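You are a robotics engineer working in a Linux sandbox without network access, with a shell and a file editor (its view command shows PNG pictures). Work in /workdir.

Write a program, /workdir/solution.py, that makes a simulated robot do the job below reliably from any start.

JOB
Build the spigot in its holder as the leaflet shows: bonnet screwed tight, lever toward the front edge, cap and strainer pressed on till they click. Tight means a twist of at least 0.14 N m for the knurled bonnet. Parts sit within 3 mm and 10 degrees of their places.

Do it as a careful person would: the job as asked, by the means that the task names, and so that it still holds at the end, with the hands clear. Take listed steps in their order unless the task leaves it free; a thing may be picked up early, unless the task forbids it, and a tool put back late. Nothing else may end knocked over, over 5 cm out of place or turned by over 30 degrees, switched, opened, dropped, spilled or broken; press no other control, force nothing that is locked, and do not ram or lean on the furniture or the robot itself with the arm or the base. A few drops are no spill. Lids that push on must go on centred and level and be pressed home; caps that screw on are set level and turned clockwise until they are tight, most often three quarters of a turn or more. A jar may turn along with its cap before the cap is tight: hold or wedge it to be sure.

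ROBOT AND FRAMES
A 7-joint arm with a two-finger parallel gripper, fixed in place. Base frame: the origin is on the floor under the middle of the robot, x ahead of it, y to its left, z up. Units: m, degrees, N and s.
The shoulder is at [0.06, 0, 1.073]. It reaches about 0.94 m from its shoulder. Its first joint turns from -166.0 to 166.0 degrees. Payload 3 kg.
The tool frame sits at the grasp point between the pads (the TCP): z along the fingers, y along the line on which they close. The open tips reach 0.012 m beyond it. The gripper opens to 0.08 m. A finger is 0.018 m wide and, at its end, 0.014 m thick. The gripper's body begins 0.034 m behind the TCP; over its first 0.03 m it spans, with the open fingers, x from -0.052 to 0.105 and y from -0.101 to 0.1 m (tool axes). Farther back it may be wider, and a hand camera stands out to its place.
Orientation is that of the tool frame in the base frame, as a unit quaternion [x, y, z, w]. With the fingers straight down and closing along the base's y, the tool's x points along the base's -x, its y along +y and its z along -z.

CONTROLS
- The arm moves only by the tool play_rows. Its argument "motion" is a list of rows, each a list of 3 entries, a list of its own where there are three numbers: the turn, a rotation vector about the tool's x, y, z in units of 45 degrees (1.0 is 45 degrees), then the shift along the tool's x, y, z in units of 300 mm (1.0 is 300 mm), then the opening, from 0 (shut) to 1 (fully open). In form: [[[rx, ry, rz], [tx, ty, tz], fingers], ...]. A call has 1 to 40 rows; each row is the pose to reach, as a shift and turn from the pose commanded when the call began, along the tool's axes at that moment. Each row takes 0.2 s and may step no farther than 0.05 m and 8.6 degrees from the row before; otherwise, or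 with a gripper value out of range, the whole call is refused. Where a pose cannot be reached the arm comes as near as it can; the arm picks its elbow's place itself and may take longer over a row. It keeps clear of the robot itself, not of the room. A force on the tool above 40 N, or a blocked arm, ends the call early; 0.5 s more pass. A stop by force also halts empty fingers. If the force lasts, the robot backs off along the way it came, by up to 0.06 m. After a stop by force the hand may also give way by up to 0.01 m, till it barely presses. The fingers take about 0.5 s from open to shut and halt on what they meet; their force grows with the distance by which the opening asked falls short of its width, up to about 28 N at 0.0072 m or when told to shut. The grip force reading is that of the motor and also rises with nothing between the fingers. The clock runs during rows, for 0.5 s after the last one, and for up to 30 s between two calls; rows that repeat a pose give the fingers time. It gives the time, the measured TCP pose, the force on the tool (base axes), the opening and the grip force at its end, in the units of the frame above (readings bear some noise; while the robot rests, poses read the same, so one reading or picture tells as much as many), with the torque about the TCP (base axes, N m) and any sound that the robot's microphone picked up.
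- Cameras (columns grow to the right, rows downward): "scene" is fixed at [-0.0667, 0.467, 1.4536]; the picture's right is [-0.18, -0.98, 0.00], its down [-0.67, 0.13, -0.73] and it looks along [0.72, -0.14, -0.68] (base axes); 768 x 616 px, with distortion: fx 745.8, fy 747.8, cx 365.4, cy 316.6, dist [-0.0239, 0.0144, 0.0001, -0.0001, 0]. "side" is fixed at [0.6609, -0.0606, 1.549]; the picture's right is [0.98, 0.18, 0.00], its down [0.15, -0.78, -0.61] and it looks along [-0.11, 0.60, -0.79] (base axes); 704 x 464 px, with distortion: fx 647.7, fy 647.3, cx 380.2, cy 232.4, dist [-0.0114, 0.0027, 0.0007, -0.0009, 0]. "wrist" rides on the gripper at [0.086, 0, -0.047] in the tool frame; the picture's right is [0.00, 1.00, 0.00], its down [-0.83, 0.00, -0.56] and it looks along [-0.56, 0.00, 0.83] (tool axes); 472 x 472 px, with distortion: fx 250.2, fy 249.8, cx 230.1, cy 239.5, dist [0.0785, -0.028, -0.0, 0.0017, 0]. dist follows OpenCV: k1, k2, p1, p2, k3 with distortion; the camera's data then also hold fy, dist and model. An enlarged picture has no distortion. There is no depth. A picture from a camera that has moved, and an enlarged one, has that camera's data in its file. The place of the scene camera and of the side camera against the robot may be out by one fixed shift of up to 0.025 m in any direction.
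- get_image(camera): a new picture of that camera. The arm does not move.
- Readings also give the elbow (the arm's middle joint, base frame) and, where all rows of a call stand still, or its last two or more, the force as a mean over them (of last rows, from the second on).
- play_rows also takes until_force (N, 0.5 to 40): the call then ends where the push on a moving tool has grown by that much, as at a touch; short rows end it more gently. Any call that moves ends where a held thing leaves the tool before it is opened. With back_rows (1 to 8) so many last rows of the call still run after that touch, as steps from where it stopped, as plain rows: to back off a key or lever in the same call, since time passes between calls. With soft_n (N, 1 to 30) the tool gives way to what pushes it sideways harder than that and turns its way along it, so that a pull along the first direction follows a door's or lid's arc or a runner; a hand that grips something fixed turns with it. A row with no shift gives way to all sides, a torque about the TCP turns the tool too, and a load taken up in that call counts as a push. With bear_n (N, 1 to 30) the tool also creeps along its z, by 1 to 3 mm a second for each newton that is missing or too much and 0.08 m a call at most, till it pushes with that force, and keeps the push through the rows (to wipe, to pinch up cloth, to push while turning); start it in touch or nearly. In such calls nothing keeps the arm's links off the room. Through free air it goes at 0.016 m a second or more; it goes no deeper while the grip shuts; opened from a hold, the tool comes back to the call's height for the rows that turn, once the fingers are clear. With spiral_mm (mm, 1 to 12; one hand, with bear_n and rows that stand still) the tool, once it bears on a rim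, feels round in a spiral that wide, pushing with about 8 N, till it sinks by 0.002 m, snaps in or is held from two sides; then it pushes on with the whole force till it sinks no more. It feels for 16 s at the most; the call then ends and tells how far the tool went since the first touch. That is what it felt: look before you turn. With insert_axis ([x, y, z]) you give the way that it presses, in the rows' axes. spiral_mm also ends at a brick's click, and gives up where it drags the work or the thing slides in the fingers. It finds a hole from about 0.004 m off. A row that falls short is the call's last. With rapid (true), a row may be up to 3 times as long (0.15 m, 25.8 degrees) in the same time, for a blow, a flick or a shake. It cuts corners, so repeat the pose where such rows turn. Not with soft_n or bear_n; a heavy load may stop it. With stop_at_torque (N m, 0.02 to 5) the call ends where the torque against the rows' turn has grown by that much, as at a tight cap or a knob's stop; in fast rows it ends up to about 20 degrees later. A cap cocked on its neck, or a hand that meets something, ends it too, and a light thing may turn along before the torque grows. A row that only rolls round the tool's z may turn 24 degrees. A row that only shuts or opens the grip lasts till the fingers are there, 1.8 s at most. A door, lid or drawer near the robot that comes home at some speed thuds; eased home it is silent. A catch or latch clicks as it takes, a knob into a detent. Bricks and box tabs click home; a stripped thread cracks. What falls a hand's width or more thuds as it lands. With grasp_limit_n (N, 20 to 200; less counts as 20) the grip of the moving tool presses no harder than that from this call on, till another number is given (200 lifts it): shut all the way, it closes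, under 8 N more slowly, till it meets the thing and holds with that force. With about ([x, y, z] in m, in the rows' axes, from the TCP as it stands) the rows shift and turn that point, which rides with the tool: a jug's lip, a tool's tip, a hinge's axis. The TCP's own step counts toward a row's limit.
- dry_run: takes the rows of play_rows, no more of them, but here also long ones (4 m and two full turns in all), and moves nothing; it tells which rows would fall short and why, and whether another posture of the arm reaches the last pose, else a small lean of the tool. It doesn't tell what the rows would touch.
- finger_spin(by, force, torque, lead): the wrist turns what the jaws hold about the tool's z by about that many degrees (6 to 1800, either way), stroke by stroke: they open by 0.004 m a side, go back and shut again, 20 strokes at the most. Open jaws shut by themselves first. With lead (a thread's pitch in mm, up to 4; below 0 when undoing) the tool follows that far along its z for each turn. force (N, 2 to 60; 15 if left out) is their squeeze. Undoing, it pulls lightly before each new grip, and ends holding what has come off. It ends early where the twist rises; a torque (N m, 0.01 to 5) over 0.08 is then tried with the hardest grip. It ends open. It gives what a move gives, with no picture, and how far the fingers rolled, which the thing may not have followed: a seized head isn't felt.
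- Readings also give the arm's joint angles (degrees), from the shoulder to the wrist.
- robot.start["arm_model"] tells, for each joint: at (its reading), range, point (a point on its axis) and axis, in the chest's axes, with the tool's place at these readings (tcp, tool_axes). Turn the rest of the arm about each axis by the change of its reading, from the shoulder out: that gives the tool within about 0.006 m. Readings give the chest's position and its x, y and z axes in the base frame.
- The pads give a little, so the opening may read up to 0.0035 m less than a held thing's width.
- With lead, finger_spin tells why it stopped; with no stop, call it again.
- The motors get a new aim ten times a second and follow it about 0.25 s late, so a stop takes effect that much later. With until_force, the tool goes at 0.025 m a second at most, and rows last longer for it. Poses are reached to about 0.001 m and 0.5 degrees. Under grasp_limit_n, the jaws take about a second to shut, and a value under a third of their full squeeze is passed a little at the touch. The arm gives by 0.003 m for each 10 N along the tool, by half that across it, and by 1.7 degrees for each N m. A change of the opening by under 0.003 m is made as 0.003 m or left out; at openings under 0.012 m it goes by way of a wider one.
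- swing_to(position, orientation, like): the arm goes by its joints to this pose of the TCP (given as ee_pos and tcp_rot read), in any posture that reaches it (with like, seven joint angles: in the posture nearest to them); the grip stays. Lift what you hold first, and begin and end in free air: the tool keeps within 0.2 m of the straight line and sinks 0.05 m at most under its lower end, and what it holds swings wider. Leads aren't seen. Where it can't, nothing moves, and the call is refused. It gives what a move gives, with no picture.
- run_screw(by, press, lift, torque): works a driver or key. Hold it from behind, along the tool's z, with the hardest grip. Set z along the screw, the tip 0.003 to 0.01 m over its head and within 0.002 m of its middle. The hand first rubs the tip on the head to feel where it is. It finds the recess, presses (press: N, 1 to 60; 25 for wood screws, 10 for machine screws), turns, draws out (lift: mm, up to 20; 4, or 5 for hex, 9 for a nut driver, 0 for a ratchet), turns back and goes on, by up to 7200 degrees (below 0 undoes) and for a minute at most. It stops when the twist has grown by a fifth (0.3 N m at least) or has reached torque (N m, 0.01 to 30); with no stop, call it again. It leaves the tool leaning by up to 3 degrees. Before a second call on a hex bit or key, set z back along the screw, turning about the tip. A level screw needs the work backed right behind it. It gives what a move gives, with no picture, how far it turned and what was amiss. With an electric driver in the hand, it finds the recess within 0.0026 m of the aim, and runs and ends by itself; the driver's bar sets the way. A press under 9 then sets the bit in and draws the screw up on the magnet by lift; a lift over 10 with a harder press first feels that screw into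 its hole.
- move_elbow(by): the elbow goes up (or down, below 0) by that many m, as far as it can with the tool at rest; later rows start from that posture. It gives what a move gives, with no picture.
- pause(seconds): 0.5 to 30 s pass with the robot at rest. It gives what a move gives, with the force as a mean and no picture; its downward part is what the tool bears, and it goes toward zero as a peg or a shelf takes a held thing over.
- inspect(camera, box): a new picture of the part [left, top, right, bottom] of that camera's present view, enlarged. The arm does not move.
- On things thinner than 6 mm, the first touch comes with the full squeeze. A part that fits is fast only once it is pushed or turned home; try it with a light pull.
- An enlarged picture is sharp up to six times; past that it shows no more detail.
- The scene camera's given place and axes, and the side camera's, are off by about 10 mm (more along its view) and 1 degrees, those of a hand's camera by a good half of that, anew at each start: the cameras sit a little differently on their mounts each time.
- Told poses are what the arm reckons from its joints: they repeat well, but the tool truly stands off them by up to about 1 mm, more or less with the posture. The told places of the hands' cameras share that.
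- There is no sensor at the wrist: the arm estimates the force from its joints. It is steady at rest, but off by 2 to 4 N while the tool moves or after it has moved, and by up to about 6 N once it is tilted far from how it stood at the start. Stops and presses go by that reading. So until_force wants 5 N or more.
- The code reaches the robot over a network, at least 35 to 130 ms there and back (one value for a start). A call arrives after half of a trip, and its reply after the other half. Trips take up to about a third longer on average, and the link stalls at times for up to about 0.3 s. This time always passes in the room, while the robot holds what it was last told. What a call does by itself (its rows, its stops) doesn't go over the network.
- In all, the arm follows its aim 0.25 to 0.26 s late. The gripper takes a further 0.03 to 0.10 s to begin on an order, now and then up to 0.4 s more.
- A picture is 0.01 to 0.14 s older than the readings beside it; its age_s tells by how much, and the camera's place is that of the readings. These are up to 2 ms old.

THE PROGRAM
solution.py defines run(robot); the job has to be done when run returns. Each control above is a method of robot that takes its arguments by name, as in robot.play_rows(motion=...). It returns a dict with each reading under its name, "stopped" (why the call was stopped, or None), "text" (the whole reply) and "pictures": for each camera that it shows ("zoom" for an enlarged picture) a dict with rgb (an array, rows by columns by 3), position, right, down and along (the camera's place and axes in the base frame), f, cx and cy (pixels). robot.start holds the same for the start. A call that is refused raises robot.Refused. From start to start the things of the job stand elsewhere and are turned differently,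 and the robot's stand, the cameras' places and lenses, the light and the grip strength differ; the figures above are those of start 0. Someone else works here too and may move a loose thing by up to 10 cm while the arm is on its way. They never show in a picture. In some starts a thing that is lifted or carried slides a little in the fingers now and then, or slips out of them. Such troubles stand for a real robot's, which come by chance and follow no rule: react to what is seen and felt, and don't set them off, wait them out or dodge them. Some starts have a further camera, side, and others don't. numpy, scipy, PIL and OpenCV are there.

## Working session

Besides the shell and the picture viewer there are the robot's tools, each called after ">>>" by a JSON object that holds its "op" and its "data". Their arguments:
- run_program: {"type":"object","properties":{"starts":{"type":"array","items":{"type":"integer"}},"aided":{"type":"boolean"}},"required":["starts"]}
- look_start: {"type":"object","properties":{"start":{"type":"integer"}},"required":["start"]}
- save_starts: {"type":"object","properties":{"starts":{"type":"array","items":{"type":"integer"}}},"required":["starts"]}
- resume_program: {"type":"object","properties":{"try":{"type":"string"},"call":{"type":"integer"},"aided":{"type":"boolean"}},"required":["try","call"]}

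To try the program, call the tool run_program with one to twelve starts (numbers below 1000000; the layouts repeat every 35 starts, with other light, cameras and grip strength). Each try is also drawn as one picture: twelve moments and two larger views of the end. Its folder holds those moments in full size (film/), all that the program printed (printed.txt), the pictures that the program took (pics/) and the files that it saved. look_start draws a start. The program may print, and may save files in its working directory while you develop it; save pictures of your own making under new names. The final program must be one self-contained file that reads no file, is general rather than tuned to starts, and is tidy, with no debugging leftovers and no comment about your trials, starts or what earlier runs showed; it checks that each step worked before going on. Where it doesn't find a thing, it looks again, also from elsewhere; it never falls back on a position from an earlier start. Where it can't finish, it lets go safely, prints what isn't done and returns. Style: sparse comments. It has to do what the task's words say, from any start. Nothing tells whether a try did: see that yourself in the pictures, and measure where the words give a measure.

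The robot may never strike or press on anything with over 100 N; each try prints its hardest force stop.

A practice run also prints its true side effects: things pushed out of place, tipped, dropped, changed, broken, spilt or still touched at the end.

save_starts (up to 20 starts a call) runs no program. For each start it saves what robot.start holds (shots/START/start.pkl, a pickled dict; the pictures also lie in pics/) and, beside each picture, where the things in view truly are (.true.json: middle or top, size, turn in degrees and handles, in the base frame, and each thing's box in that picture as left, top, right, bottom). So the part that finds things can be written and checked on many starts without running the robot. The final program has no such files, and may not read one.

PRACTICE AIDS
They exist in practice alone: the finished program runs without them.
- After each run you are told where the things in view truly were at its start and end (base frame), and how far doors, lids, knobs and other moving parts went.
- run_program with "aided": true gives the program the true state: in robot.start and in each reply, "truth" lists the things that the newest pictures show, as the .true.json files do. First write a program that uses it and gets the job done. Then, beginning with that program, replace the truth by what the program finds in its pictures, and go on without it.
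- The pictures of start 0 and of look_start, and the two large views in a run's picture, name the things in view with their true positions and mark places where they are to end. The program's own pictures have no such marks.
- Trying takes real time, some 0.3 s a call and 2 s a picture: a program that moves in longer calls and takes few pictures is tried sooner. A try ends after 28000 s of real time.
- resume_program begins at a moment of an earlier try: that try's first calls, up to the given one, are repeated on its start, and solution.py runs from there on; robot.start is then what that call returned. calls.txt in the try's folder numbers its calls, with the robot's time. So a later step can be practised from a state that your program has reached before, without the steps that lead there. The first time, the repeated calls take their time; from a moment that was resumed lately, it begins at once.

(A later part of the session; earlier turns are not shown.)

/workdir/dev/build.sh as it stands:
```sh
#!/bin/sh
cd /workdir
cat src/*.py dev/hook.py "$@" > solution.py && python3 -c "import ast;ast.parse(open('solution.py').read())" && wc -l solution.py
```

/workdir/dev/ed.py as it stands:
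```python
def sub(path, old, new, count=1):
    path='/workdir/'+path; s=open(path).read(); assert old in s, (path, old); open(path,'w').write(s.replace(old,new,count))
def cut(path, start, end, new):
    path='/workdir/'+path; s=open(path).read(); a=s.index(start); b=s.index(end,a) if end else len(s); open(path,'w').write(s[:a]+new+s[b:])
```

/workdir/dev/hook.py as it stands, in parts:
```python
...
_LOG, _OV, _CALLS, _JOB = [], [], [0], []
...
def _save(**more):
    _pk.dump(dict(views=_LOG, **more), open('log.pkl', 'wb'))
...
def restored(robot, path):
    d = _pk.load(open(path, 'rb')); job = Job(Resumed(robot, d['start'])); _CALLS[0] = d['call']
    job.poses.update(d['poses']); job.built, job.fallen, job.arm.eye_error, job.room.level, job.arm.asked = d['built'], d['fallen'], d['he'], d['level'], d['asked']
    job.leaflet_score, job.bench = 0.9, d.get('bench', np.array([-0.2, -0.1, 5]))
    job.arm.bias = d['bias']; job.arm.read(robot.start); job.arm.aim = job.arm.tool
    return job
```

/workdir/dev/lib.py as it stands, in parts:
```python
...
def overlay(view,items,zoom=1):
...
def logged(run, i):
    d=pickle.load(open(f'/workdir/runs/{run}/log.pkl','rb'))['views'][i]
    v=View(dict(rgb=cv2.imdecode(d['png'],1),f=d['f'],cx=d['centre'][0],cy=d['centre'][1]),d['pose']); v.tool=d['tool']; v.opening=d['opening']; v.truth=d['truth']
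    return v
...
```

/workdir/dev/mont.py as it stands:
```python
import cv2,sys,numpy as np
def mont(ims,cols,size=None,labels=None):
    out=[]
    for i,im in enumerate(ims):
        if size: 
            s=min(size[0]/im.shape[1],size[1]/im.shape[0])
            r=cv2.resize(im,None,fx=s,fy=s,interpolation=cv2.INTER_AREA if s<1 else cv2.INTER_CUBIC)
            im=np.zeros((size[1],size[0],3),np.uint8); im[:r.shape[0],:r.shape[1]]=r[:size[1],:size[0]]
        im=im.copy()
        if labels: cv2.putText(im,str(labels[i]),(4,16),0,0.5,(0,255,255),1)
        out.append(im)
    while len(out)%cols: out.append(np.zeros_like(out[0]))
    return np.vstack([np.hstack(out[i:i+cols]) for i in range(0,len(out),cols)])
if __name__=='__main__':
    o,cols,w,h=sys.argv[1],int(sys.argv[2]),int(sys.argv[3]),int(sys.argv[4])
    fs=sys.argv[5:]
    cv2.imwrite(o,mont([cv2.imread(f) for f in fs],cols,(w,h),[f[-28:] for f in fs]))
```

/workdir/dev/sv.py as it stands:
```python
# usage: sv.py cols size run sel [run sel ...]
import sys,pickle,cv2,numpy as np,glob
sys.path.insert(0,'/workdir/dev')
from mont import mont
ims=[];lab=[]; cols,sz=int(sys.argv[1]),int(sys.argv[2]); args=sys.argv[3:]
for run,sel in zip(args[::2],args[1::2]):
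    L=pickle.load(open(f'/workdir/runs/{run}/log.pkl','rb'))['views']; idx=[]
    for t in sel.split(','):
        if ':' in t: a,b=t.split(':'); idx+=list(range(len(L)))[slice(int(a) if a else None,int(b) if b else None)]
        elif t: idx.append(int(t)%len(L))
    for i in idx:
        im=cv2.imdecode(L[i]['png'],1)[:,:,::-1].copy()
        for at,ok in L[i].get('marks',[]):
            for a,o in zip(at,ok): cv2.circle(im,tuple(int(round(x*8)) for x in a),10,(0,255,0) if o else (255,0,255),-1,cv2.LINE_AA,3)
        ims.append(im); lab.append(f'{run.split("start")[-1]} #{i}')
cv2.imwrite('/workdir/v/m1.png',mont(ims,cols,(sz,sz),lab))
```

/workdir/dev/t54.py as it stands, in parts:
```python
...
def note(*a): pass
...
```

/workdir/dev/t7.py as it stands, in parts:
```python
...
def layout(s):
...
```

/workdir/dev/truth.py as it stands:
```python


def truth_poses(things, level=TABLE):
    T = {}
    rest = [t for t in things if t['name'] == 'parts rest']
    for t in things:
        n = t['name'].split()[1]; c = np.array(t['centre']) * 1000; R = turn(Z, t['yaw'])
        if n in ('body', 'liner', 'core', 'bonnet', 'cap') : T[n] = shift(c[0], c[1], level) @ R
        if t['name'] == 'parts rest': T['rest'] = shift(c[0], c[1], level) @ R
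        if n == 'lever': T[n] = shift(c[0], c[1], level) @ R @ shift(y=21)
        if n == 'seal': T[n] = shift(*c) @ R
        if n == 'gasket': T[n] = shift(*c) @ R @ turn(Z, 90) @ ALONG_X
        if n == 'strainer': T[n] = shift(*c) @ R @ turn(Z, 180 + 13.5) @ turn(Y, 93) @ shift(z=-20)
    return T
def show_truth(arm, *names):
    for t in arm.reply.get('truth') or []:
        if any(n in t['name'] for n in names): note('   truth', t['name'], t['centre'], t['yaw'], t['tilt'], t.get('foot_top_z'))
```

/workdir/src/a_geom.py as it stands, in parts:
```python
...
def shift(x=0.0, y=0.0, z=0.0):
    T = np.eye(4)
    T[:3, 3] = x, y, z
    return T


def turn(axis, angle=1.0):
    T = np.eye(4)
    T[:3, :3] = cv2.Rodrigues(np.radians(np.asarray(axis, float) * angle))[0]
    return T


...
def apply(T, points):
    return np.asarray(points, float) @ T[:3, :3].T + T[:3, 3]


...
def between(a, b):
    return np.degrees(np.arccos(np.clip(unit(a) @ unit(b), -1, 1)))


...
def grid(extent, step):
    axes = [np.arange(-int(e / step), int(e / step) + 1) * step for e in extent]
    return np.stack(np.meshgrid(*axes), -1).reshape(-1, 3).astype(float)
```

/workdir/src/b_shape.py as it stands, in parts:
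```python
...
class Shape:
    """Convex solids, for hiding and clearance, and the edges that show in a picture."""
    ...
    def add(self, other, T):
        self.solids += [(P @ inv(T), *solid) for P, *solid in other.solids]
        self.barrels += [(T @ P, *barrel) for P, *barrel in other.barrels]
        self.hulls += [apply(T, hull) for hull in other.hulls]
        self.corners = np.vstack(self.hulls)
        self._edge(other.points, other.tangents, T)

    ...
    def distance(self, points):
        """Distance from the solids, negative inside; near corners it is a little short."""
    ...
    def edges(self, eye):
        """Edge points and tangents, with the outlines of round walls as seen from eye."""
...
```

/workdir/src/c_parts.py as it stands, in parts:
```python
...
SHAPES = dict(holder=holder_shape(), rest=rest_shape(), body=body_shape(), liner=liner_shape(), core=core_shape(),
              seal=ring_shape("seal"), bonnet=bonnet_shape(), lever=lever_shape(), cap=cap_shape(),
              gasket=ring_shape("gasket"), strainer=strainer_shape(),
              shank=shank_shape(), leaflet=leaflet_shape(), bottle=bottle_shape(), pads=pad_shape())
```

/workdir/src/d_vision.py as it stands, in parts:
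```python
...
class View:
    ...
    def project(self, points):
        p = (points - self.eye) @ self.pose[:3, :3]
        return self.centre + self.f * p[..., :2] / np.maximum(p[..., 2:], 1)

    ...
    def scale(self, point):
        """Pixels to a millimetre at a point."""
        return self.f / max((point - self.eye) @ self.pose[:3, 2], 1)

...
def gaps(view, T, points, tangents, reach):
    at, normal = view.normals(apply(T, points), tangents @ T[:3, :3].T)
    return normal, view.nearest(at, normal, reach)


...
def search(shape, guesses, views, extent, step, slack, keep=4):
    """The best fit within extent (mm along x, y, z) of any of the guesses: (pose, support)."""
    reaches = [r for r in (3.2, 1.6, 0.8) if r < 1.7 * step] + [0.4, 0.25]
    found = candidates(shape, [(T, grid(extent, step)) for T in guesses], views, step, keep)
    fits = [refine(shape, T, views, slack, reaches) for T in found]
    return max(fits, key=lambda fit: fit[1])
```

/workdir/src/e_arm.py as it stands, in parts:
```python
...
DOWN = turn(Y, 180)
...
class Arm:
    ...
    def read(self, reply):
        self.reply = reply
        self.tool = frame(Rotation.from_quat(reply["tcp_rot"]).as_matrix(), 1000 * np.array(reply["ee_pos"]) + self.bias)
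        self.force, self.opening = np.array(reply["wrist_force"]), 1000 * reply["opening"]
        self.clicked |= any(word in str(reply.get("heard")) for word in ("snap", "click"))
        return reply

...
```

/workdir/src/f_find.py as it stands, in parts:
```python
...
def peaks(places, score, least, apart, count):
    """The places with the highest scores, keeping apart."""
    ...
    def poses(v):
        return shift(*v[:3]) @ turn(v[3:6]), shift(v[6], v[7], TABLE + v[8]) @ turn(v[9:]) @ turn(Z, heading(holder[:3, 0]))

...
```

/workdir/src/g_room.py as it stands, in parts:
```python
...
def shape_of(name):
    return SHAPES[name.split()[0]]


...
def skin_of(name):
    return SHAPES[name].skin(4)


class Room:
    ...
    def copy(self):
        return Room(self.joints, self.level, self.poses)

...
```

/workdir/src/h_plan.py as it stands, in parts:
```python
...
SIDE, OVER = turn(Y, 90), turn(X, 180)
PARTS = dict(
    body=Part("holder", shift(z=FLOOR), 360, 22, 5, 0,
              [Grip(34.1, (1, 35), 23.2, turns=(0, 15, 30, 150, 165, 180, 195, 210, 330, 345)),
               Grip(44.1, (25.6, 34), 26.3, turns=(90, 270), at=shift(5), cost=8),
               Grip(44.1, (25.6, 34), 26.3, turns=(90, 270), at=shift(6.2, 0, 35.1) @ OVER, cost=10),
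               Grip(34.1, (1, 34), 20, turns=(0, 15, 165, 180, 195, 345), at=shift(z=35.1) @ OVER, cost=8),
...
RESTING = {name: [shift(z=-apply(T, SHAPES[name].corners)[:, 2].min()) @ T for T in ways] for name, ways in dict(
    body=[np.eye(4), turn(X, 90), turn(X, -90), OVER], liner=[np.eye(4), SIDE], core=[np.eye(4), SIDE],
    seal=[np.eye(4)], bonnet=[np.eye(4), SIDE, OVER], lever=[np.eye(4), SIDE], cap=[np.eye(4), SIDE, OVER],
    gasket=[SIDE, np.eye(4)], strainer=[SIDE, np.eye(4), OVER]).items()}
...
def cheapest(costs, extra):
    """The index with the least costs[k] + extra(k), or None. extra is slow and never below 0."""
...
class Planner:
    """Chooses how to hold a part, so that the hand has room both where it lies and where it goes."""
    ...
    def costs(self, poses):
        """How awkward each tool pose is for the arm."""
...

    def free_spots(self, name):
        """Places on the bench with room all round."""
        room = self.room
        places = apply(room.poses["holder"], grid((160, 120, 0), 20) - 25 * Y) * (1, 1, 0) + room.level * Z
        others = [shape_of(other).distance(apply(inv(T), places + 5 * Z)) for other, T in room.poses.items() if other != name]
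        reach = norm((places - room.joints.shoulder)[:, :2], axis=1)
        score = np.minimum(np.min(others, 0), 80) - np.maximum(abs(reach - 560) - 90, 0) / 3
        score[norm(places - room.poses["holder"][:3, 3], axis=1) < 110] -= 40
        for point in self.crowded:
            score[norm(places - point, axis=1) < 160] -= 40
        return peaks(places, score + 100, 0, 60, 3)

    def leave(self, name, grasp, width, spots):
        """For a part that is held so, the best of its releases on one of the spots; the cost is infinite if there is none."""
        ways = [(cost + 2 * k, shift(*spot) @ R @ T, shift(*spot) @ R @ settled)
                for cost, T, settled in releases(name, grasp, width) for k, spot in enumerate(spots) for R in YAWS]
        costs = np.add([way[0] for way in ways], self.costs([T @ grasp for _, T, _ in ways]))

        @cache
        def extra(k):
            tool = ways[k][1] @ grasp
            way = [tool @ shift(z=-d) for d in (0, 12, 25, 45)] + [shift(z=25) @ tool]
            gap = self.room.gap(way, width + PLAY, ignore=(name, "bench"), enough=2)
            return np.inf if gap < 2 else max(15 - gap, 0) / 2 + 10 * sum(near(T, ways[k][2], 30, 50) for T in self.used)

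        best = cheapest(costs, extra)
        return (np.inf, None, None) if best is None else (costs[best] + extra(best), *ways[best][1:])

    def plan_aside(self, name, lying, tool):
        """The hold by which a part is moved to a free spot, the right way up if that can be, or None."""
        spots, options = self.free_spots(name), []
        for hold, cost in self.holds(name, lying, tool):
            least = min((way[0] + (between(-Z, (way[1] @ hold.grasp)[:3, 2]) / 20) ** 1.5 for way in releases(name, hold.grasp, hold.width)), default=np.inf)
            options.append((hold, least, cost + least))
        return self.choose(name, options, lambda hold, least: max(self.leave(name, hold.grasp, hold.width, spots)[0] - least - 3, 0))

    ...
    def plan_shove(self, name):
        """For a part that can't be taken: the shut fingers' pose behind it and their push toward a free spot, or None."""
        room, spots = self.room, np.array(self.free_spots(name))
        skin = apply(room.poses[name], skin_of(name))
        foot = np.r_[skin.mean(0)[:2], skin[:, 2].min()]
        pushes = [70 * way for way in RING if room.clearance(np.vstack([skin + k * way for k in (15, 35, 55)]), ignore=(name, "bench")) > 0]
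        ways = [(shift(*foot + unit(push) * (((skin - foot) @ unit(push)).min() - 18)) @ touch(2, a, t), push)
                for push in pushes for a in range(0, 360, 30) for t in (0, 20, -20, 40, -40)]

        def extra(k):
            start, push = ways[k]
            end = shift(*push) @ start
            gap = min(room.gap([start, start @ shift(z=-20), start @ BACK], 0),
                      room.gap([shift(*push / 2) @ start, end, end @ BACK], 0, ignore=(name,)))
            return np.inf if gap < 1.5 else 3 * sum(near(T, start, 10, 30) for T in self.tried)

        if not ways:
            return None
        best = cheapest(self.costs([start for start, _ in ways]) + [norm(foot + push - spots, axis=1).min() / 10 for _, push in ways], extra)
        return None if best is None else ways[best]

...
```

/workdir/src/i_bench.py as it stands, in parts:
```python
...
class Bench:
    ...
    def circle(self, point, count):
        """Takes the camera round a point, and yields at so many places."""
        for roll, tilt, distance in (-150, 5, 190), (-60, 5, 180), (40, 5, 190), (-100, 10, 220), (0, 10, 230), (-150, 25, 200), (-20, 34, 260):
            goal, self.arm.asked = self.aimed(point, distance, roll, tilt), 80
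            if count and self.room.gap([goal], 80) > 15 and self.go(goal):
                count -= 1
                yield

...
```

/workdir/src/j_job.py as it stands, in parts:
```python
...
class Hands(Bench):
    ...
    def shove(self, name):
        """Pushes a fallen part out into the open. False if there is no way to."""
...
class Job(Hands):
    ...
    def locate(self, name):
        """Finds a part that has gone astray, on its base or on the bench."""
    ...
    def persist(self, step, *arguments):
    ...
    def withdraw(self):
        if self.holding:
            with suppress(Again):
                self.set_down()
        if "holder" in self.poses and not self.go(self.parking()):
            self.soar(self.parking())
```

```bash
cd /workdir; grep -v -E "again|stayed|push|  try" runs/062_start20/notes.txt | cut -c1-190; cat > dev/t62.py <<'EOF'
__name__='x'
exec(open('dev/t7.py').read())
room=layout(20); pl=Planner(room); H=room.poses['holder']
for n in ('body','liner'): room.poses[n]=room.poses[PARTS[n].base]@PARTS[n].seat
for yaw in range(0,360,30):
    room.poses['core']=H@shift(-215,10)@turn(Z,yaw)@shift(-30)@RESTING['core'][1]
    t=time.time(); r=pl.plan_aside('core',room.poses['core'],DOWN); w=None if r else pl.plan_shove('core')
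    print(yaw, r and r.width, w and (between(-Z,w[0][:3,2]).round(),w[1].round()), '%.0f'%(time.time()-t), [(inv(H)@shift(*s))[:2,3].round() for s in pl.free_spots('core')])
EOF
OMP_NUM_THREADS=1 timeout 280 python3 dev/t62.py
```

```text
c69 spot [-175.00 -25.00 14.00 | 0.0 0.1 -0.4] body 0.71 #1
c70 spot [-171.73 3.01 10.64 | 0.0 0.1 -0.4] body 0.50 #2
c78 examined body [-172.68 2.96 0.16 | 0.0 0.1 -0.4] [260.9 557.6 774.7 | z 0.001 -0.001 -1.000 yaw -82.9] 0.68 #3
c78 body plan lean 25 roll -109 G [6.2 1.4 -5.9 | z 0.000 -0.423 0.906 yaw -90.0] 44.10
c82 body lies [260.5 557.7 774.7 | z 0.001 -0.002 -1.000 yaw -82.9] 0.70 change [-0.14 0.36 -0.04 | -0.0 0.0 0.1] #6
c82 body plan lean 25 roll -109 G [6.2 1.4 -5.9 | z 0.000 -0.423 0.906 yaw -90.0] 44.10
c85 body lies [260.4 557.8 774.6 | z 0.001 -0.001 -1.000 yaw -82.9] 0.63 change [-0.20 0.13 0.13 | 0.1 0.1 0.0] #7
c89 in hand [-1.4 -5.3 6.6 | z -0.419 -0.001 0.908 yaw 90.3] 0.70 change [-0.2, 0.8, 0.0] [-0.1, 0.1, 0.2] open 43.50 23.40 #8
c89 body set down at [-156.0 36.5 32.0 | z -0.160 -0.860 -0.485 yaw -10.6] settles [-155.5 39.6 17.2 | z -0.180 -0.984 -0.000 yaw -10.4]
c92 in hand [-1.4 -5.3 7.9 | z -0.389 -0.003 0.921 yaw 90.5] 0.72 change [-0.0, 0.0, 1.3] [0.1, 1.9, 0.1] open 43.50 22.60 #9
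c92 body set down at [-143.4 0.7 34.0 | z -0.664 0.571 -0.484 yaw -130.7] settles [-141.0 -1.2 17.2 | z -0.760 0.650 0.001 yaw -130.5]
c96 in hand [-1.5 -5.2 7.9 | z -0.389 -0.004 0.921 yaw 90.5] 0.70 change [-0.1, 0.1, 0.1] [0.0, -0.0, 0.0] open 43.50 22.80 #10
c99 AGAIN the body had to be set down first
c99 body plan lean 0 roll -69 G [5.0 3.3 35.3 | z -0.000 -1.000 0.000 yaw -90.0] 44.10
c101 body lies [299.8 549.0 756.2 | z -0.764 0.645 0.006 yaw -130.1] 0.18 change [-1.75 -0.06 -8.22 | -0.3 0.0 -0.6] #11
c101 AGAIN the body is not where it was
c105 spot [-150.00 -15.00 14.00 | 0.0 0.1 -0.4] body 0.68 #13
c106 spot [-152.16 9.69 16.87 | 0.0 0.1 -0.4] body 0.69 #14
c114 examined body [-152.12 9.68 0.14 | 0.0 0.1 -0.4] [302.5 552.5 756.2 | z -0.878 0.479 -0.001 yaw -118.6] 0.76 #15
c114 body plan lean 2 roll -82 G [5.0 3.3 35.3 | z -0.000 -1.000 0.000 yaw -90.0] 44.10
c117 body lies [302.4 552.7 756.1 | z -0.879 0.478 -0.001 yaw -118.5] 0.77 change [-0.14 -0.13 0.26 | 0.0 0.1 -0.0] #18
c117 body plan lean 2 roll -82 G [5.0 3.3 35.3 | z -0.000 -1.000 0.000 yaw -90.0] 44.10
c120 body lies [302.3 552.8 756.3 | z -0.878 0.478 -0.001 yaw -118.6] 0.75 change [-0.05 0.02 0.05 | 0.0 -0.0 -0.0] #19
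c124 in hand [35.1 -5.2 3.3 | z -1.000 -0.002 -0.004 yaw 90.1] 0.70 change [0.2, -0.1, -0.1] [-0.1, -0.1, 0.2] open 43.70 23.30 #20
c124 body set down at [-164.5 -9.6 17.2 | z 0.181 0.983 0.000 yaw 169.6] settles [-164.5 -9.6 17.2 | z 0.181 0.983 0.000 yaw 169.6]
c126 in hand [35.1 -5.2 3.3 | z -1.000 -0.002 -0.005 yaw 90.1] 0.72 change [-0.0, -0.0, 0.0] [-0.0, -0.1, 0.0] open 43.70 23.10 #21
c129 AGAIN the body had to be set down first
c129 body plan lean 38 roll -8 G [5.0 2.6 40.8 | z -0.000 -0.788 -0.616 yaw 90.0] 44.10
c131 body lies [268.6 545.0 755.6 | z 0.173 0.985 0.014 yaw 170.0] 0.75 change [0.47 -0.60 0.42 | -0.8 0.1 -1.5] #22
c131 body plan lean 37 roll -7 G [5.0 2.6 40.8 | z -0.000 -0.788 -0.616 yaw 90.0] 44.10
c134 body lies [268.5 544.8 755.9 | z 0.175 0.985 -0.001 yaw 169.9] 0.73 change [0.01 -0.29 -0.23 | 0.9 -0.1 -0.1] #23
c138 in hand [30.6 -5.2 27.6 | z -0.796 -0.002 -0.605 yaw 90.2] 0.76 change [-0.2, -0.1, 0.4] [-0.0, -0.2, 0.2] open 43.80 23.10 #24
c138 body set down at [-156.9 20.2 4.0 | z -0.122 -0.209 0.970 yaw -30.5] settles [-160.0 15.0 0.2 | z 0.001 -0.001 1.000 yaw -30.4]
c142 in hand [31.1 -5.5 30.9 | z -0.753 0.006 -0.658 yaw 89.6] 0.79 change [0.5, -0.4, 3.3] [0.1, -4.0, -0.6] open 43.50 23.00 #25
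c142 body set down at [-158.0 18.4 2.7 | z -0.077 -0.136 0.988 yaw -30.1] settles [-160.0 15.0 0.2 | z 0.001 -0.001 1.000 yaw -30.1]
c144 in hand [31.1 -5.5 30.9 | z -0.755 0.006 -0.656 yaw 89.6] 0.78 change [0.1, -0.0, 0.0] [-0.1, 0.2, 0.0] open 43.50 22.90 #26
c147 AGAIN the body had to be set down first
c147 body plan lean 0 roll -51 G [0.0 -0.0 35.2 | z -0.000 0.000 -1.000 yaw -30.0] 34.10
c150 body lies [274.7 572.2 739.8 | z 0.002 -0.001 1.000 yaw -28.9] 0.78 change [-0.37 3.37 0.60 | 0.0 0.1 0.9] #27
c150 body plan lean 0 roll -52 G [0.0 -0.0 35.2 | z -0.000 0.000 -1.000 yaw -30.0] 34.10
c153 body lies [274.8 572.1 739.9 | z 0.001 0.001 1.000 yaw -29.0] 0.77 change [0.08 -0.07 0.10 | -0.1 0.0 -0.1] #28
c157 in hand [0.6 -0.1 35.5 | z -0.004 -0.002 -1.000 yaw -30.0] 0.75 change [0.0, -0.9, 0.1] [-0.1, -0.0, 0.1] open 33.70 23.10 #29
c157 body deliver lean 0 roll -94 drop 0.0
c159 in hand [0.6 -0.1 35.5 | z -0.004 -0.002 -1.000 yaw -30.1] 0.74 change [-0.0, -0.0, 0.0] [-0.0, -0.0, -0.0] open 33.70 22.80 #30
c162 in hand [0.6 -0.1 35.5 | z -0.005 -0.002 -1.000 yaw -30.0] 0.74 change [0.0, -0.0, -0.0] [0.0, 0.1, 0.1] open 33.70 23.10 #32
c166 in hand [0.6 -0.1 35.5 | z -0.005 -0.002 -1.000 yaw -29.9] 0.74 change [-0.0, 0.0, -0.0] [-0.0, -0.0, 0.0] open 33.70 22.80 #33
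c166 body inserted [-0.01 0.34 0.17 | -0.0 -0.0 0.1] [-1.1, 0.9, 0.5] False
c170 body on base [-0.18 0.50 0.16 | 0.1 0.2 0.1] 0.80 #35
0 10.0 None 1 [array([-140., -145.]), array([ -80., -145.]), array([ -20., -145.])]
30 10.0 None 1 [array([-140., -145.]), array([ -80., -145.]), array([ -20., -145.])]
60 65.05 None 2 [array([-140., -145.]), array([ -80., -145.]), array([ -20., -145.])]
90 65.05 None 1 [array([-140., -145.]), array([ -80., -145.]), array([ -20., -145.])]
120 65.05 None 2 [array([-140., -145.]), array([ -80., -145.]), array([ -20., -145.])]
150 10.0 None 2 [array([-140., -145.]), array([ -80., -145.]), array([ -20., -145.])]
180 10.0 None 1 [array([-140., -145.]), array([ -80., -145.]), array([ -20., -145.])]
210 None (np.float64(0.0), array([ 12., -69.,   0.])) 3 [array([-140., -145.]), array([ -80., -145.]), array([ -20., -145.])]
240 65.05 None 1 [array([-140., -145.]), array([ -80., -145.]), array([ -20., -145.])]
270 65.05 None 1 [array([-140., -145.]), array([ -80., -145.]), array([ -20., -145.])]
300 65.05 None 1 [array([-140., -145.]), array([ -80., -145.]), array([ -20., -145.])]
330 10.0 None 1 [array([-140., -145.]), array([ -80., -145.]), array([ -20., -145.])]
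```

```bash
cd /workdir; cat > /tmp/e7.py <<'EOF'
exec(open('dev/ed.py').read())
cut('src/h_plan.py','''    def free_spots(self''','''    def leave(self''','''    def roominess(self, name, places):
        """How well each of the places suits a part: clear of other things, in easy reach and away from the bench's edges."""
        room, holder = self.room, self.room.poses["holder"]
        others = [shape_of(other).distance(apply(inv(T), places + 5 * Z)) for other, T in room.poses.items() if other != name]
        reach = norm((places - room.joints.shoulder)[:, :2], axis=1)
        score = np.minimum(np.min(others, 0), 80) - np.maximum(abs(reach - 560) - 90, 0) / 3
        for point, radius in [(holder[:3, 3], 110)] + [(point, 160) for point in self.crowded]:
            score[norm(places - point, axis=1) < radius] -= 40
        return score - np.maximum(abs(apply(inv(holder), places)[:, :2] + (0, 25)) - (160, 120), 0).sum(1)

    def free_spots(self, name):
        places = apply(self.room.poses["holder"], grid((160, 120, 0), 20) - 25 * Y) * (1, 1, 0) + self.room.level * Z
        return peaks(places, self.roominess(name, places) + 100, 0, 60, 3)

''')
sub('src/h_plan.py','''        room, spots = self.room, np.array(self.free_spots(name))
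        skin = apply(room.poses[name], skin_of(name))
''','''        room, skin = self.room, apply(self.room.poses[name], skin_of(name))
''')
sub('src/h_plan.py','''their push toward a free spot, or None''','''their push into the open, or None''')
sub('src/h_plan.py','''        best = cheapest(self.costs([start for start, _ in ways]) + [norm(foot + push - spots, axis=1).min() / 10 for _, push in ways], extra)
''','''        best = cheapest(self.costs([start for start, _ in ways]) - self.roominess(name, foot + [push for _, push in ways]) / 4, extra)
''')
EOF
python3 /tmp/e7.py; cat > dev/run_h2.py <<'EOF'


def run(robot):
    job = restored(robot, '/workdir/runs/060_start55/state_prepare.pkl'); _CALLS[0] = 64
    job.last_seen['body'] = job.poses.pop('body')[:3, 3]; job.fallen.add('body')
    try:
        job.persist(job.fit, 'body')
        job.fallen.add('cap'); job.shove('cap'); job.locate('cap')
        print('OK', job.doubts)
    except Exception as e:
        note('FAILED', _tb.format_exc()); print('FAILED', repr(e))
    job.withdraw(); _save(he=job.arm.eye_error, poses=job.poses, start=robot.start)
EOF
OMP_NUM_THREADS=1 timeout 280 python3 dev/t39.py core 1 20 | tr '|' '\n' | grep -E "STUCK|LOOP|SHOVE"; dev/build.sh dev/run_h2.py
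```

```text
core 1 20 STUCK([140. -86.] reach 697 near [('lever', 27), ('cap', 28)] blocker lever) 6s 
 SHOVE(lean 20 [-12. -69.   0.]) STUCK([-219.  -18.] reach 559 near [('bottle 0', 65)] blocker None) 47s 
2269 solution.py
```

>>> {"op": "resume_program", "data": {"try": "060_start55", "call": 64, "aided": true}}

```text
start 55: the program ran to its end; ended at 387 s after 102 calls; force stops 0; side effects: none; picture: runs/063_start55/film.png
truly, at the start (base frame, m): spigot body middle [0.224, 0.603, 0.758], turned -131.0 degrees; valve liner middle [0.241, 0.402, 0.755], turned 94.0 degrees; valve core middle [0.387, 0.386, 0.773], turned 166.0 degrees; stem seal middle [0.58, 0.696, 0.755], turned -9.0 degrees; spigot lever middle [0.562, 0.51, 0.746], turned -94.0 degrees; shank gasket middle [0.571, 0.642, 0.762], turned -99.0 degrees; knurled bonnet middle [0.416, 0.675, 0.75], turned -31.0 degrees; stem cap middle [0.593, 0.422, 0.748], turned -11.0 degrees; mesh strainer middle [0.567, 0.585, 0.757], turned 157.0 degrees; gift bottle middle [0.123, 0.465, 0.812], turned -25.0 degrees; gift bottle middle [0.123, 0.55, 0.812], turned 0.0 degrees; gift bottle middle [0.123, 0.635, 0.812], turned 25.0 degrees; carrying handle middle [-0.045, 0.426, 0.761], turned 90.0 degrees; handle rest middle [-0.045, 0.425, 0.749], turned 0.0 degrees; carrier base middle [-0.045, 0.545, 0.746], turned 0.0 degrees
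truly, at the end (base frame, m): spigot body middle [0.435, 0.555, 0.792], turned 0.0 degrees; valve liner middle [0.241, 0.402, 0.755], turned 94.0 degrees; valve core middle [0.387, 0.386, 0.773], turned 166.0 degrees; stem seal middle [0.317, 0.47, 0.742], turned 100.0 degrees; spigot lever middle [0.562, 0.51, 0.746], turned -94.0 degrees; shank gasket middle [0.571, 0.642, 0.762], turned -100.0 degrees; knurled bonnet middle [0.416, 0.675, 0.75], turned -31.0 degrees; stem cap middle [0.557, 0.384, 0.748], turned 31.0 degrees; mesh strainer middle [0.567, 0.585, 0.757], turned 157.0 degrees; gift bottle middle [0.123, 0.465, 0.812], turned -25.0 degrees; gift bottle middle [0.123, 0.55, 0.812], turned 0.0 degrees; gift bottle middle [0.122, 0.635, 0.812], turned 25.0 degrees; parts rest middle [0.571, 0.641, 0.748], turned -9.0 degrees
OK []
```

```bash
cd /workdir; grep -v -E "again|stayed|push|  try|in hand" runs/063_start55/notes.txt | cut -c1-190
```

```text
c67 spot [-245.00 110.00 14.00 | -0.0 0.1 -0.2] body 0.57 #1
c68 spot [-249.56 88.05 17.57 | -0.0 0.1 -0.2] body 0.60 #2
c72 examined body [-249.54 88.32 0.52 | -0.0 0.1 -0.2] [194.9 636.8 756.4 | z -0.883 0.470 -0.004 yaw -118.0] 0.71 #3
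c72 body plan lean 50 roll 91 G [6.2 3.1 -7.3 | z 0.000 -0.643 0.766 yaw 90.0] 44.10
c77 body lies [194.7 636.5 756.5 | z -0.881 0.472 -0.003 yaw -118.2] 0.74 change [0.40 0.14 0.06 | -0.1 -0.1 0.0] #5
c77 body plan lean 50 roll 91 G [6.2 3.1 -7.3 | z 0.000 -0.643 0.766 yaw 90.0] 44.10
c80 body lies [195.0 636.4 756.4 | z -0.881 0.472 -0.004 yaw -118.2] 0.75 change [0.01 -0.57 -0.33 | 0.1 -0.0 0.2] #6
c84 body set down at [-155.5 38.9 25.3 | z -0.176 -0.954 -0.241 yaw -10.4] settles [-155.4 39.6 17.4 | z -0.181 -0.983 0.000 yaw -10.4]
c92 AGAIN the body had to be set down first
c92 body plan lean 10 roll -12 G [5.0 3.2 37.2 | z -0.000 -0.985 -0.174 yaw -90.0] 44.10
c94 body lies [276.5 596.8 756.2 | z -0.083 -0.997 0.003 yaw -4.8] 0.78 change [-4.46 -0.61 -3.11 | -0.3 5.5 -1.9] #9
c94 body plan lean 20 roll -19 G [5.0 3.1 38.9 | z -0.000 -0.940 -0.342 yaw -90.0] 44.10
c97 body lies [276.6 597.0 756.3 | z -0.083 -0.997 0.002 yaw -4.7] 0.77 change [0.10 -0.55 -0.21 | 0.0 0.0 0.1] #10
c101 body set down at [-151.8 15.0 5.5 | z -0.324 0.002 0.946 yaw -90.0] settles [-160.0 15.0 0.3 | z 0.002 0.000 1.000 yaw -89.9]
c107 AGAIN the body had to be set down first
c107 body plan lean 0 roll 9 G [0.0 -0.0 35.2 | z -0.000 0.000 -1.000 yaw -30.0] 34.10
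c110 body lies [283.5 565.6 739.9 | z -0.000 -0.000 1.000 yaw -72.0] 0.19 change [2.8 7.6 0.1 | z 0.000 -0.000 1.000 yaw 17.8] #13
c110 AGAIN the body is not where it was
c115 spot [-140.00 -0.00 14.00 | -0.0 0.1 -0.2] body 0.83 #15
c123 examined body [-147.57 14.00 0.31 | -0.0 0.1 -0.2] [288.1 567.5 739.7 | z -0.000 -0.001 1.000 yaw -81.1] 0.77 #16
c123 body plan lean 0 roll -1 G [0.0 -0.0 35.2 | z -0.000 0.000 -1.000 yaw -30.0] 34.10
c125 body lies [288.0 567.5 739.8 | z 0.001 -0.001 1.000 yaw -81.2] 0.71 change [0.06 -0.03 0.10 | -0.1 0.0 -0.1] #19
c125 body plan lean 0 roll -1 G [0.0 -0.0 35.2 | z -0.000 0.000 -1.000 yaw -30.0] 34.10
c128 body lies [287.9 567.4 740.0 | z 0.002 0.001 1.000 yaw -81.2] 0.71 change [-0.03 -0.20 0.16 | -0.1 -0.1 0.0] #20
c132 body deliver lean 0 roll -94 drop 0.0
c141 body inserted [-0.76 0.02 0.30 | -0.3 -0.1 -0.1] [0.2, -0.3, -0.3] False
c146 body on base [-0.71 0.35 0.11 | 0.2 -0.0 -0.0] 0.76 #27
c146 cap shove [619.4 429.5 753.8 | z 0.000 0.000 -1.000 yaw -120.0] [-65.8, -23.9, 0.0]
c156 spot [120.00 -170.00 14.00 | -0.0 0.1 -0.2] cap 0.92 #29
c164 examined cap [121.30 -171.28 -0.02 | -0.0 0.1 -0.2] [557.7 382.9 751.9 | z -0.000 0.006 -1.000 yaw 31.1] 0.90 #30
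```

```bash
cd /workdir; tail -12 runs/063_start55/notes.txt | cut -c1-200; python3 dev/sv.py 4 340 063_start55 29,30,31,32; python3 - <<'EOF'
import pickle
L=pickle.load(open('/workdir/runs/063_start55/log.pkl','rb'))['views']
print([t for t in L[31]['truth'] if 'cap' in t['name']])
EOF
cat dev/t35.py; grep -h "examined" runs/0[456]*/notes.txt | grep -v None | awk '{print $3}' | sort | uniq -c
```

```text
c138 in hand [0.0 -0.2 35.6 | z -0.001 0.000 -1.000 yaw -29.9] 0.71 change [0.0, 0.1, -0.0] [-0.1, 0.0, -0.0] open 33.90 22.40 #24
c141 in hand [0.1 -0.2 35.5 | z -0.003 -0.001 -1.000 yaw -29.9] 0.72 change [0.1, 0.0, -0.0] [-0.1, 0.1, -0.1] open 33.90 23.40 #25
c141 body inserted [-0.76 0.02 0.30 | -0.3 -0.1 -0.1] [0.2, -0.3, -0.3] False
c145    again holder [-0.03 -0.01 0.03 | -0.0 0.0 0.0] 0.81 #26
c146 body on base [-0.71 0.35 0.11 | 0.2 -0.0 -0.0] 0.76 #27
c146 cap shove [619.4 429.5 753.8 | z 0.000 0.000 -1.000 yaw -120.0] [-65.8, -23.9, 0.0]
c156 spot [120.00 -170.00 14.00 | -0.0 0.1 -0.2] cap 0.92 #29
c164       try [557.7 382.9 752.0 | z -0.001 0.005 -1.000 yaw -175.7] [9.1, 8.1, 8.7] [10.0, 10.0, 4.2] -2.28
c164       try [557.7 382.9 751.9 | z 0.000 0.006 -1.000 yaw -174.5] [9.1, 8.1, 8.7] [10.0, 10.0, 4.4] -2.29
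c164       try [557.7 382.9 751.9 | z -0.000 0.006 -1.000 yaw 31.1] [9.1, 8.1, 8.8] [9.7, 10.0, 4.1] -2.29
c164       try [557.7 382.9 751.9 | z -0.000 0.005 -1.000 yaw 175.0] [9.1, 8.1, 8.8] [10.0, 10.0, 4.1] -2.28
c164 examined cap [121.30 -171.28 -0.02 | -0.0 0.1 -0.2] [557.7 382.9 751.9 | z -0.000 0.006 -1.000 yaw 31.1] 0.90 #30
[{'name': 'stem cap', 'centre': [0.557, 0.384, 0.748], 'size': [0.017, 0.017, 0.015], 'yaw': 31.0, 'tilt': 0, 'foot_top_z': [0.74, 0.755]}]
exec(open('dev/lib.py').read())
SC=[0]
def note(*a):
    if a[0].strip()=='try' and os.environ.get('V'): print('    ',apply(a[1],(0,0,20)).round(1),a[1][:3,2].round(2),a[2].round(1),a[3].round(0),round(a[4],1))
    if a[0]=='examined': SC[0]=a[4]
ims=[];lab=[]
part=sys.argv[1]
for run in sys.argv[2:]:
    run,_,sel=run.partition(':')
    L=pickle.load(open(f'runs/043_start{run}/log.pkl','rb')); D=L['views']
    def V(i):
        d=D[i]; v=View(dict(rgb=cv2.imdecode(d['png'],1),f=d['f'],cx=d['centre'][0],cy=d['centre'][1]),d['pose']); v.tool=d['tool']; return v
    for k,d in enumerate(L['drops']):
        if sel and str(k) not in sel.split(','): continue
        job=Job.__new__(Job); job.holding=None; job.built=[]; job.bench=d['bench']; job.room=Room(None); job.room.level=d['level']; job.poses=job.room.poses; job.poses.update(d['poses'])
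        class A: pass
        job.arm=A(); job.arm.opening=80; vs=[V(i) for i in d['views']]; it=iter(vs); job.arm.look=lambda *a:next(it); job.circle=lambda *a:range(len(vs))
        n=d['name']; t0=time.time(); r=job.examine(n,d['spot'])
        if isinstance(r,tuple): score,T,scores,cl=r; rank=[f[0] for f in job.fits_].index(score)
        else: score,T,scores,cl,rank=SC[0]*r,job.poses.get(n,np.eye(4)),[],0,0
        c=apply(T,(SHAPES[n].corners.min(0)+SHAPES[n].corners.max(0))/2*((1,1,1) if n!='body' else (0,0,1))); t=d['truth']
        print(f'{run}.{k} {n} {score:.2f}',np.round(scores,2),'rank',rank,'clear %.1f'%cl,'err',(c-np.array(t['centre'])*1000).round(0),'tilt %.0f/%d'%(between(T[:3,2],Z),t['tilt']),'%.0fs'%(time.time()-t0),flush=True)
        ims.append(overlay(vs[0],[(SHAPES[n],T)])); lab.append(f'{run}.{k} {n}')
cv2.imwrite(f'v/{part}.png',mont(ims,8,(240,240),lab))
     13 body
      4 bonnet
      2 cap
      1 core
      6 gasket
      3 lever
      1 liner
      6 strainer
```

View /workdir/v/m1.png

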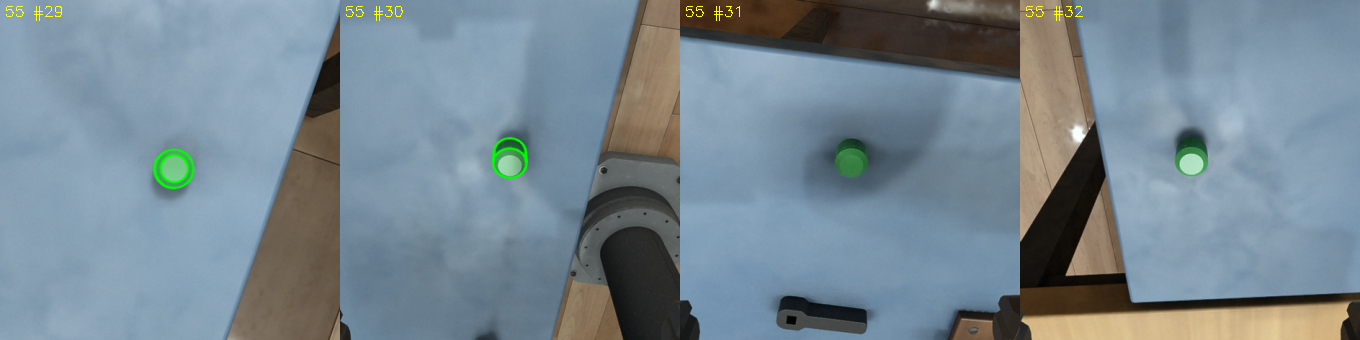

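```bash
cd /workdir; cat > dev/t63.py <<'EOF'
exec(open('dev/lib.py').read())
ims=[];lab=[]
for f in sorted(glob.glob('runs/043_start*/log.pkl')):
    L=pickle.load(open(f,'rb'))
    for k,d in enumerate(L['drops']):
        print(f.split('/')[1][9:],k,d['name'],d['truth']['tilt'],end='; ')
        if d['name'] in('cap','bonnet','strainer') and d['truth']['tilt']>60:
            for i in d['views'][:3]:
                v=logged(f.split('/')[1],i); at=v.project(np.array(d['truth']['centre'])*1000); r=int(v.scale(np.array(d['truth']['centre'])*1000)*(15 if d['name']=='cap' else 30))
                ims.append(cv2.getRectSubPix(v.rgb[:,:,::-1].copy(),(2*r,2*r),tuple(map(float,at)))); lab.append(f"{f.split('/')[1][9:]}.{k} {d['truth']['tilt']}")
for i in (105,108,109,111): ims.append(logged('060_start57',i).rgb[:,:,::-1]); lab.append(str(i))
cv2.imwrite('v/m1.png',mont(ims[-40:],8,(190,190),lab[-40:]))
EOF
python3 dev/t63.py
```

```text
0 0 seal 180; 0 1 gasket 90; 0 2 strainer 93; 0 3 lever 0; 0 4 bonnet 180; 0 5 core 90; 0 6 body 0; 1 0 gasket 20; 1 1 strainer 60; 1 2 lever 180; 1 3 bonnet 0; 1 4 core 90; 1 5 liner 90; 1 6 body 11; 12 0 seal 0; 12 1 strainer 93; 12 2 cap 89; 12 3 lever 0; 12 4 bonnet 0; 12 5 core 90; 12 6 liner 0; 12 7 body 0; 13 0 strainer 93; 13 1 cap 0; 13 2 lever 0; 13 3 bonnet 0; 13 4 core 0; 13 5 body 0; 5 0 strainer 93; 5 1 lever 171; 5 2 core 90; 5 3 liner 70; 5 4 body 0; 7 0 gasket 90; 7 1 strainer 93; 7 2 lever 0; 7 3 bonnet 90; 7 4 core 90; 7 5 body 0; 9 0 gasket 90; 9 1 strainer 93; 9 2 cap 0; 9 3 lever 180; 9 4 bonnet 3; 9 5 core 90; 9 6 body 0; 
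```

View /workdir/v/m1.png

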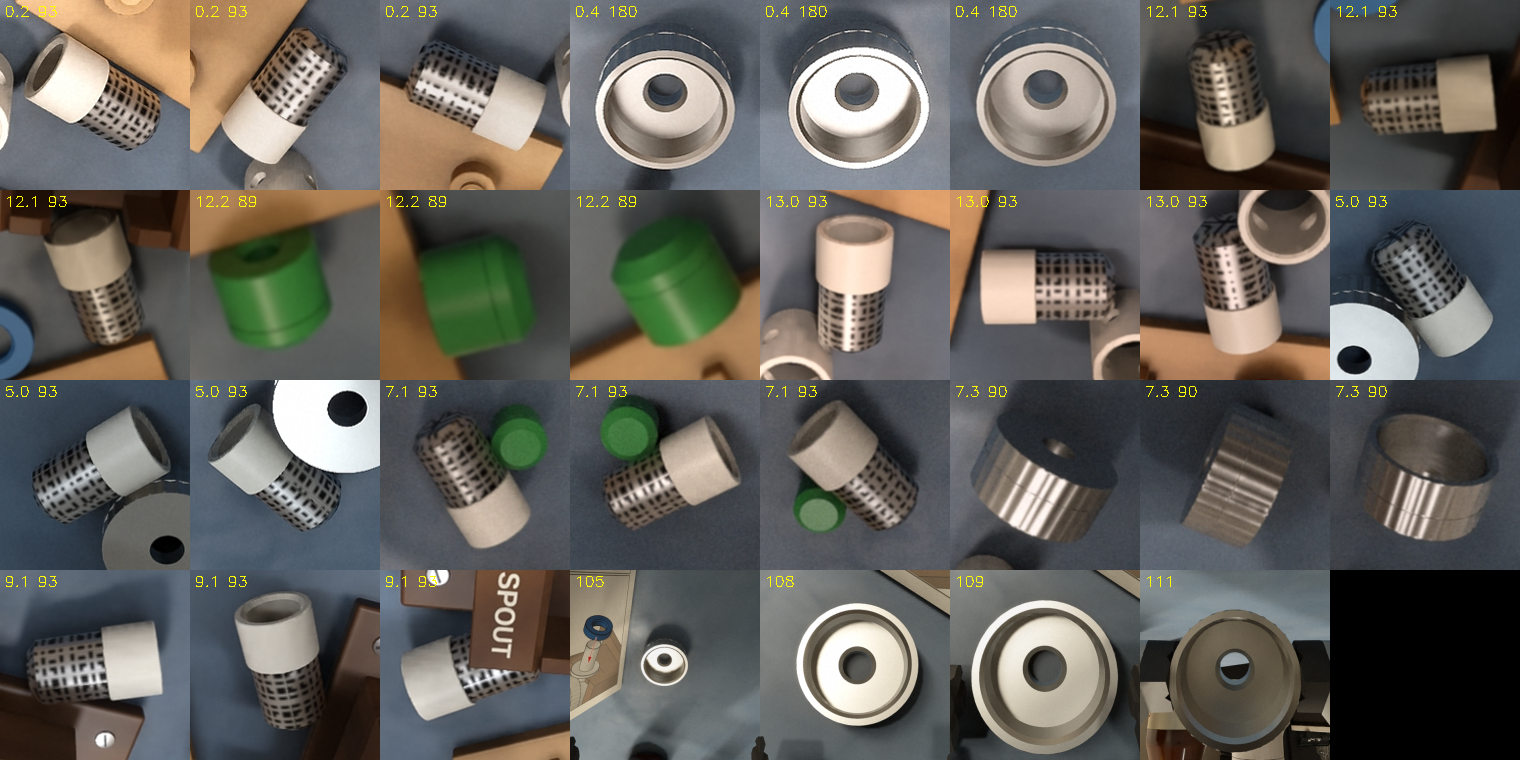

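```bash
cd /workdir; cat > dev/t64.py <<'EOF'
exec(open('dev/lib.py').read())
def note(*a): pass
def scan(shape,T,views,rs,zs):
    out=[]
    for r in rs:
        for z in zs:
            s=Shape(0.8); s.circle(r,z); hits=n=0
            for v in views:
                px=max(0.15*v.scale(T[:3,3]),0.8); g=gaps(v,T,s.points,s.tangents,px)[1]; hits+=np.nansum(np.clip(1-abs(g)/px/1.3,0,1)); n+=len(g)
            out.append((round(hits/n,2),round(r,2),round(z,2)))
    out.sort(reverse=True); keep=[]
    for o in out:
        if all(abs(o[1]-k[1])>0.7 or abs(o[2]-k[2])>2.5 for k in keep): keep.append(o)
    print([tuple(map(float,k)) for k in keep[:7]])
L=pickle.load(open('runs/043_start0/log.pkl','rb')); d=L['drops'][4]; vs=[logged('043_start0',i) for i in d['views'][:3]]
T=search(SHAPES['bonnet'],[shift(*np.array(d['truth']['centre'])*1000+10*Z)@OVER],vs,(4,4,2),1,(3,3,1,1,1,0))[0]; print(T[:3,3])
scan(SHAPES['bonnet'],T,vs,np.arange(4.5,21.5,0.15),np.r_[0:3:0.3,9:16:0.4])
L=pickle.load(open('runs/043_start12/log.pkl','rb')); d=L['drops'][2]; vs=[logged('043_start12',i) for i in d['views'][:3]]
T,s=search(SHAPES['cap'],[shift(*np.array(d['truth']['centre'])*1000)@turn(Z,a)@SIDE@shift(z=-7.5) for a in range(0,360,10)],vs,(4,4,2),1,(3,3,1,4,4,4),keep=12); print(T[:3,3],s)
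scan(SHAPES['cap'],T,vs[:1],np.arange(2,6,0.1),[0.05])
cv2.imwrite('v/m1.png',mont([cv2.getRectSubPix(overlay(v,[(SHAPES['cap'],T)],4),(400,400),tuple(map(float,4*v.project(apply(T,7*Z))))) for v in vs],3,(400,400),['']*3))
EOF
OMP_NUM_THREADS=1 python3 dev/t64.py
```

```text
[544.47446136 565.14262232 760.04473029]
[(0.69, 7.05, 12.2), (0.59, 18.75, 0.3), (0.57, 20.85, 0.3), (0.53, 17.4, 1.5), (0.52, 5.4, 13.4), (0.37, 6.15, 14.6), (0.32, 20.1, 2.4)]
[616.48653914 426.76642009 747.43430289] 0.5852898102517885
[(0.38, 3.5, 0.05), (0.15, 4.2, 0.05), (0.04, 4.9, 0.05), (0.03, 2.6, 0.05), (0.01, 5.8, 0.05)]
```

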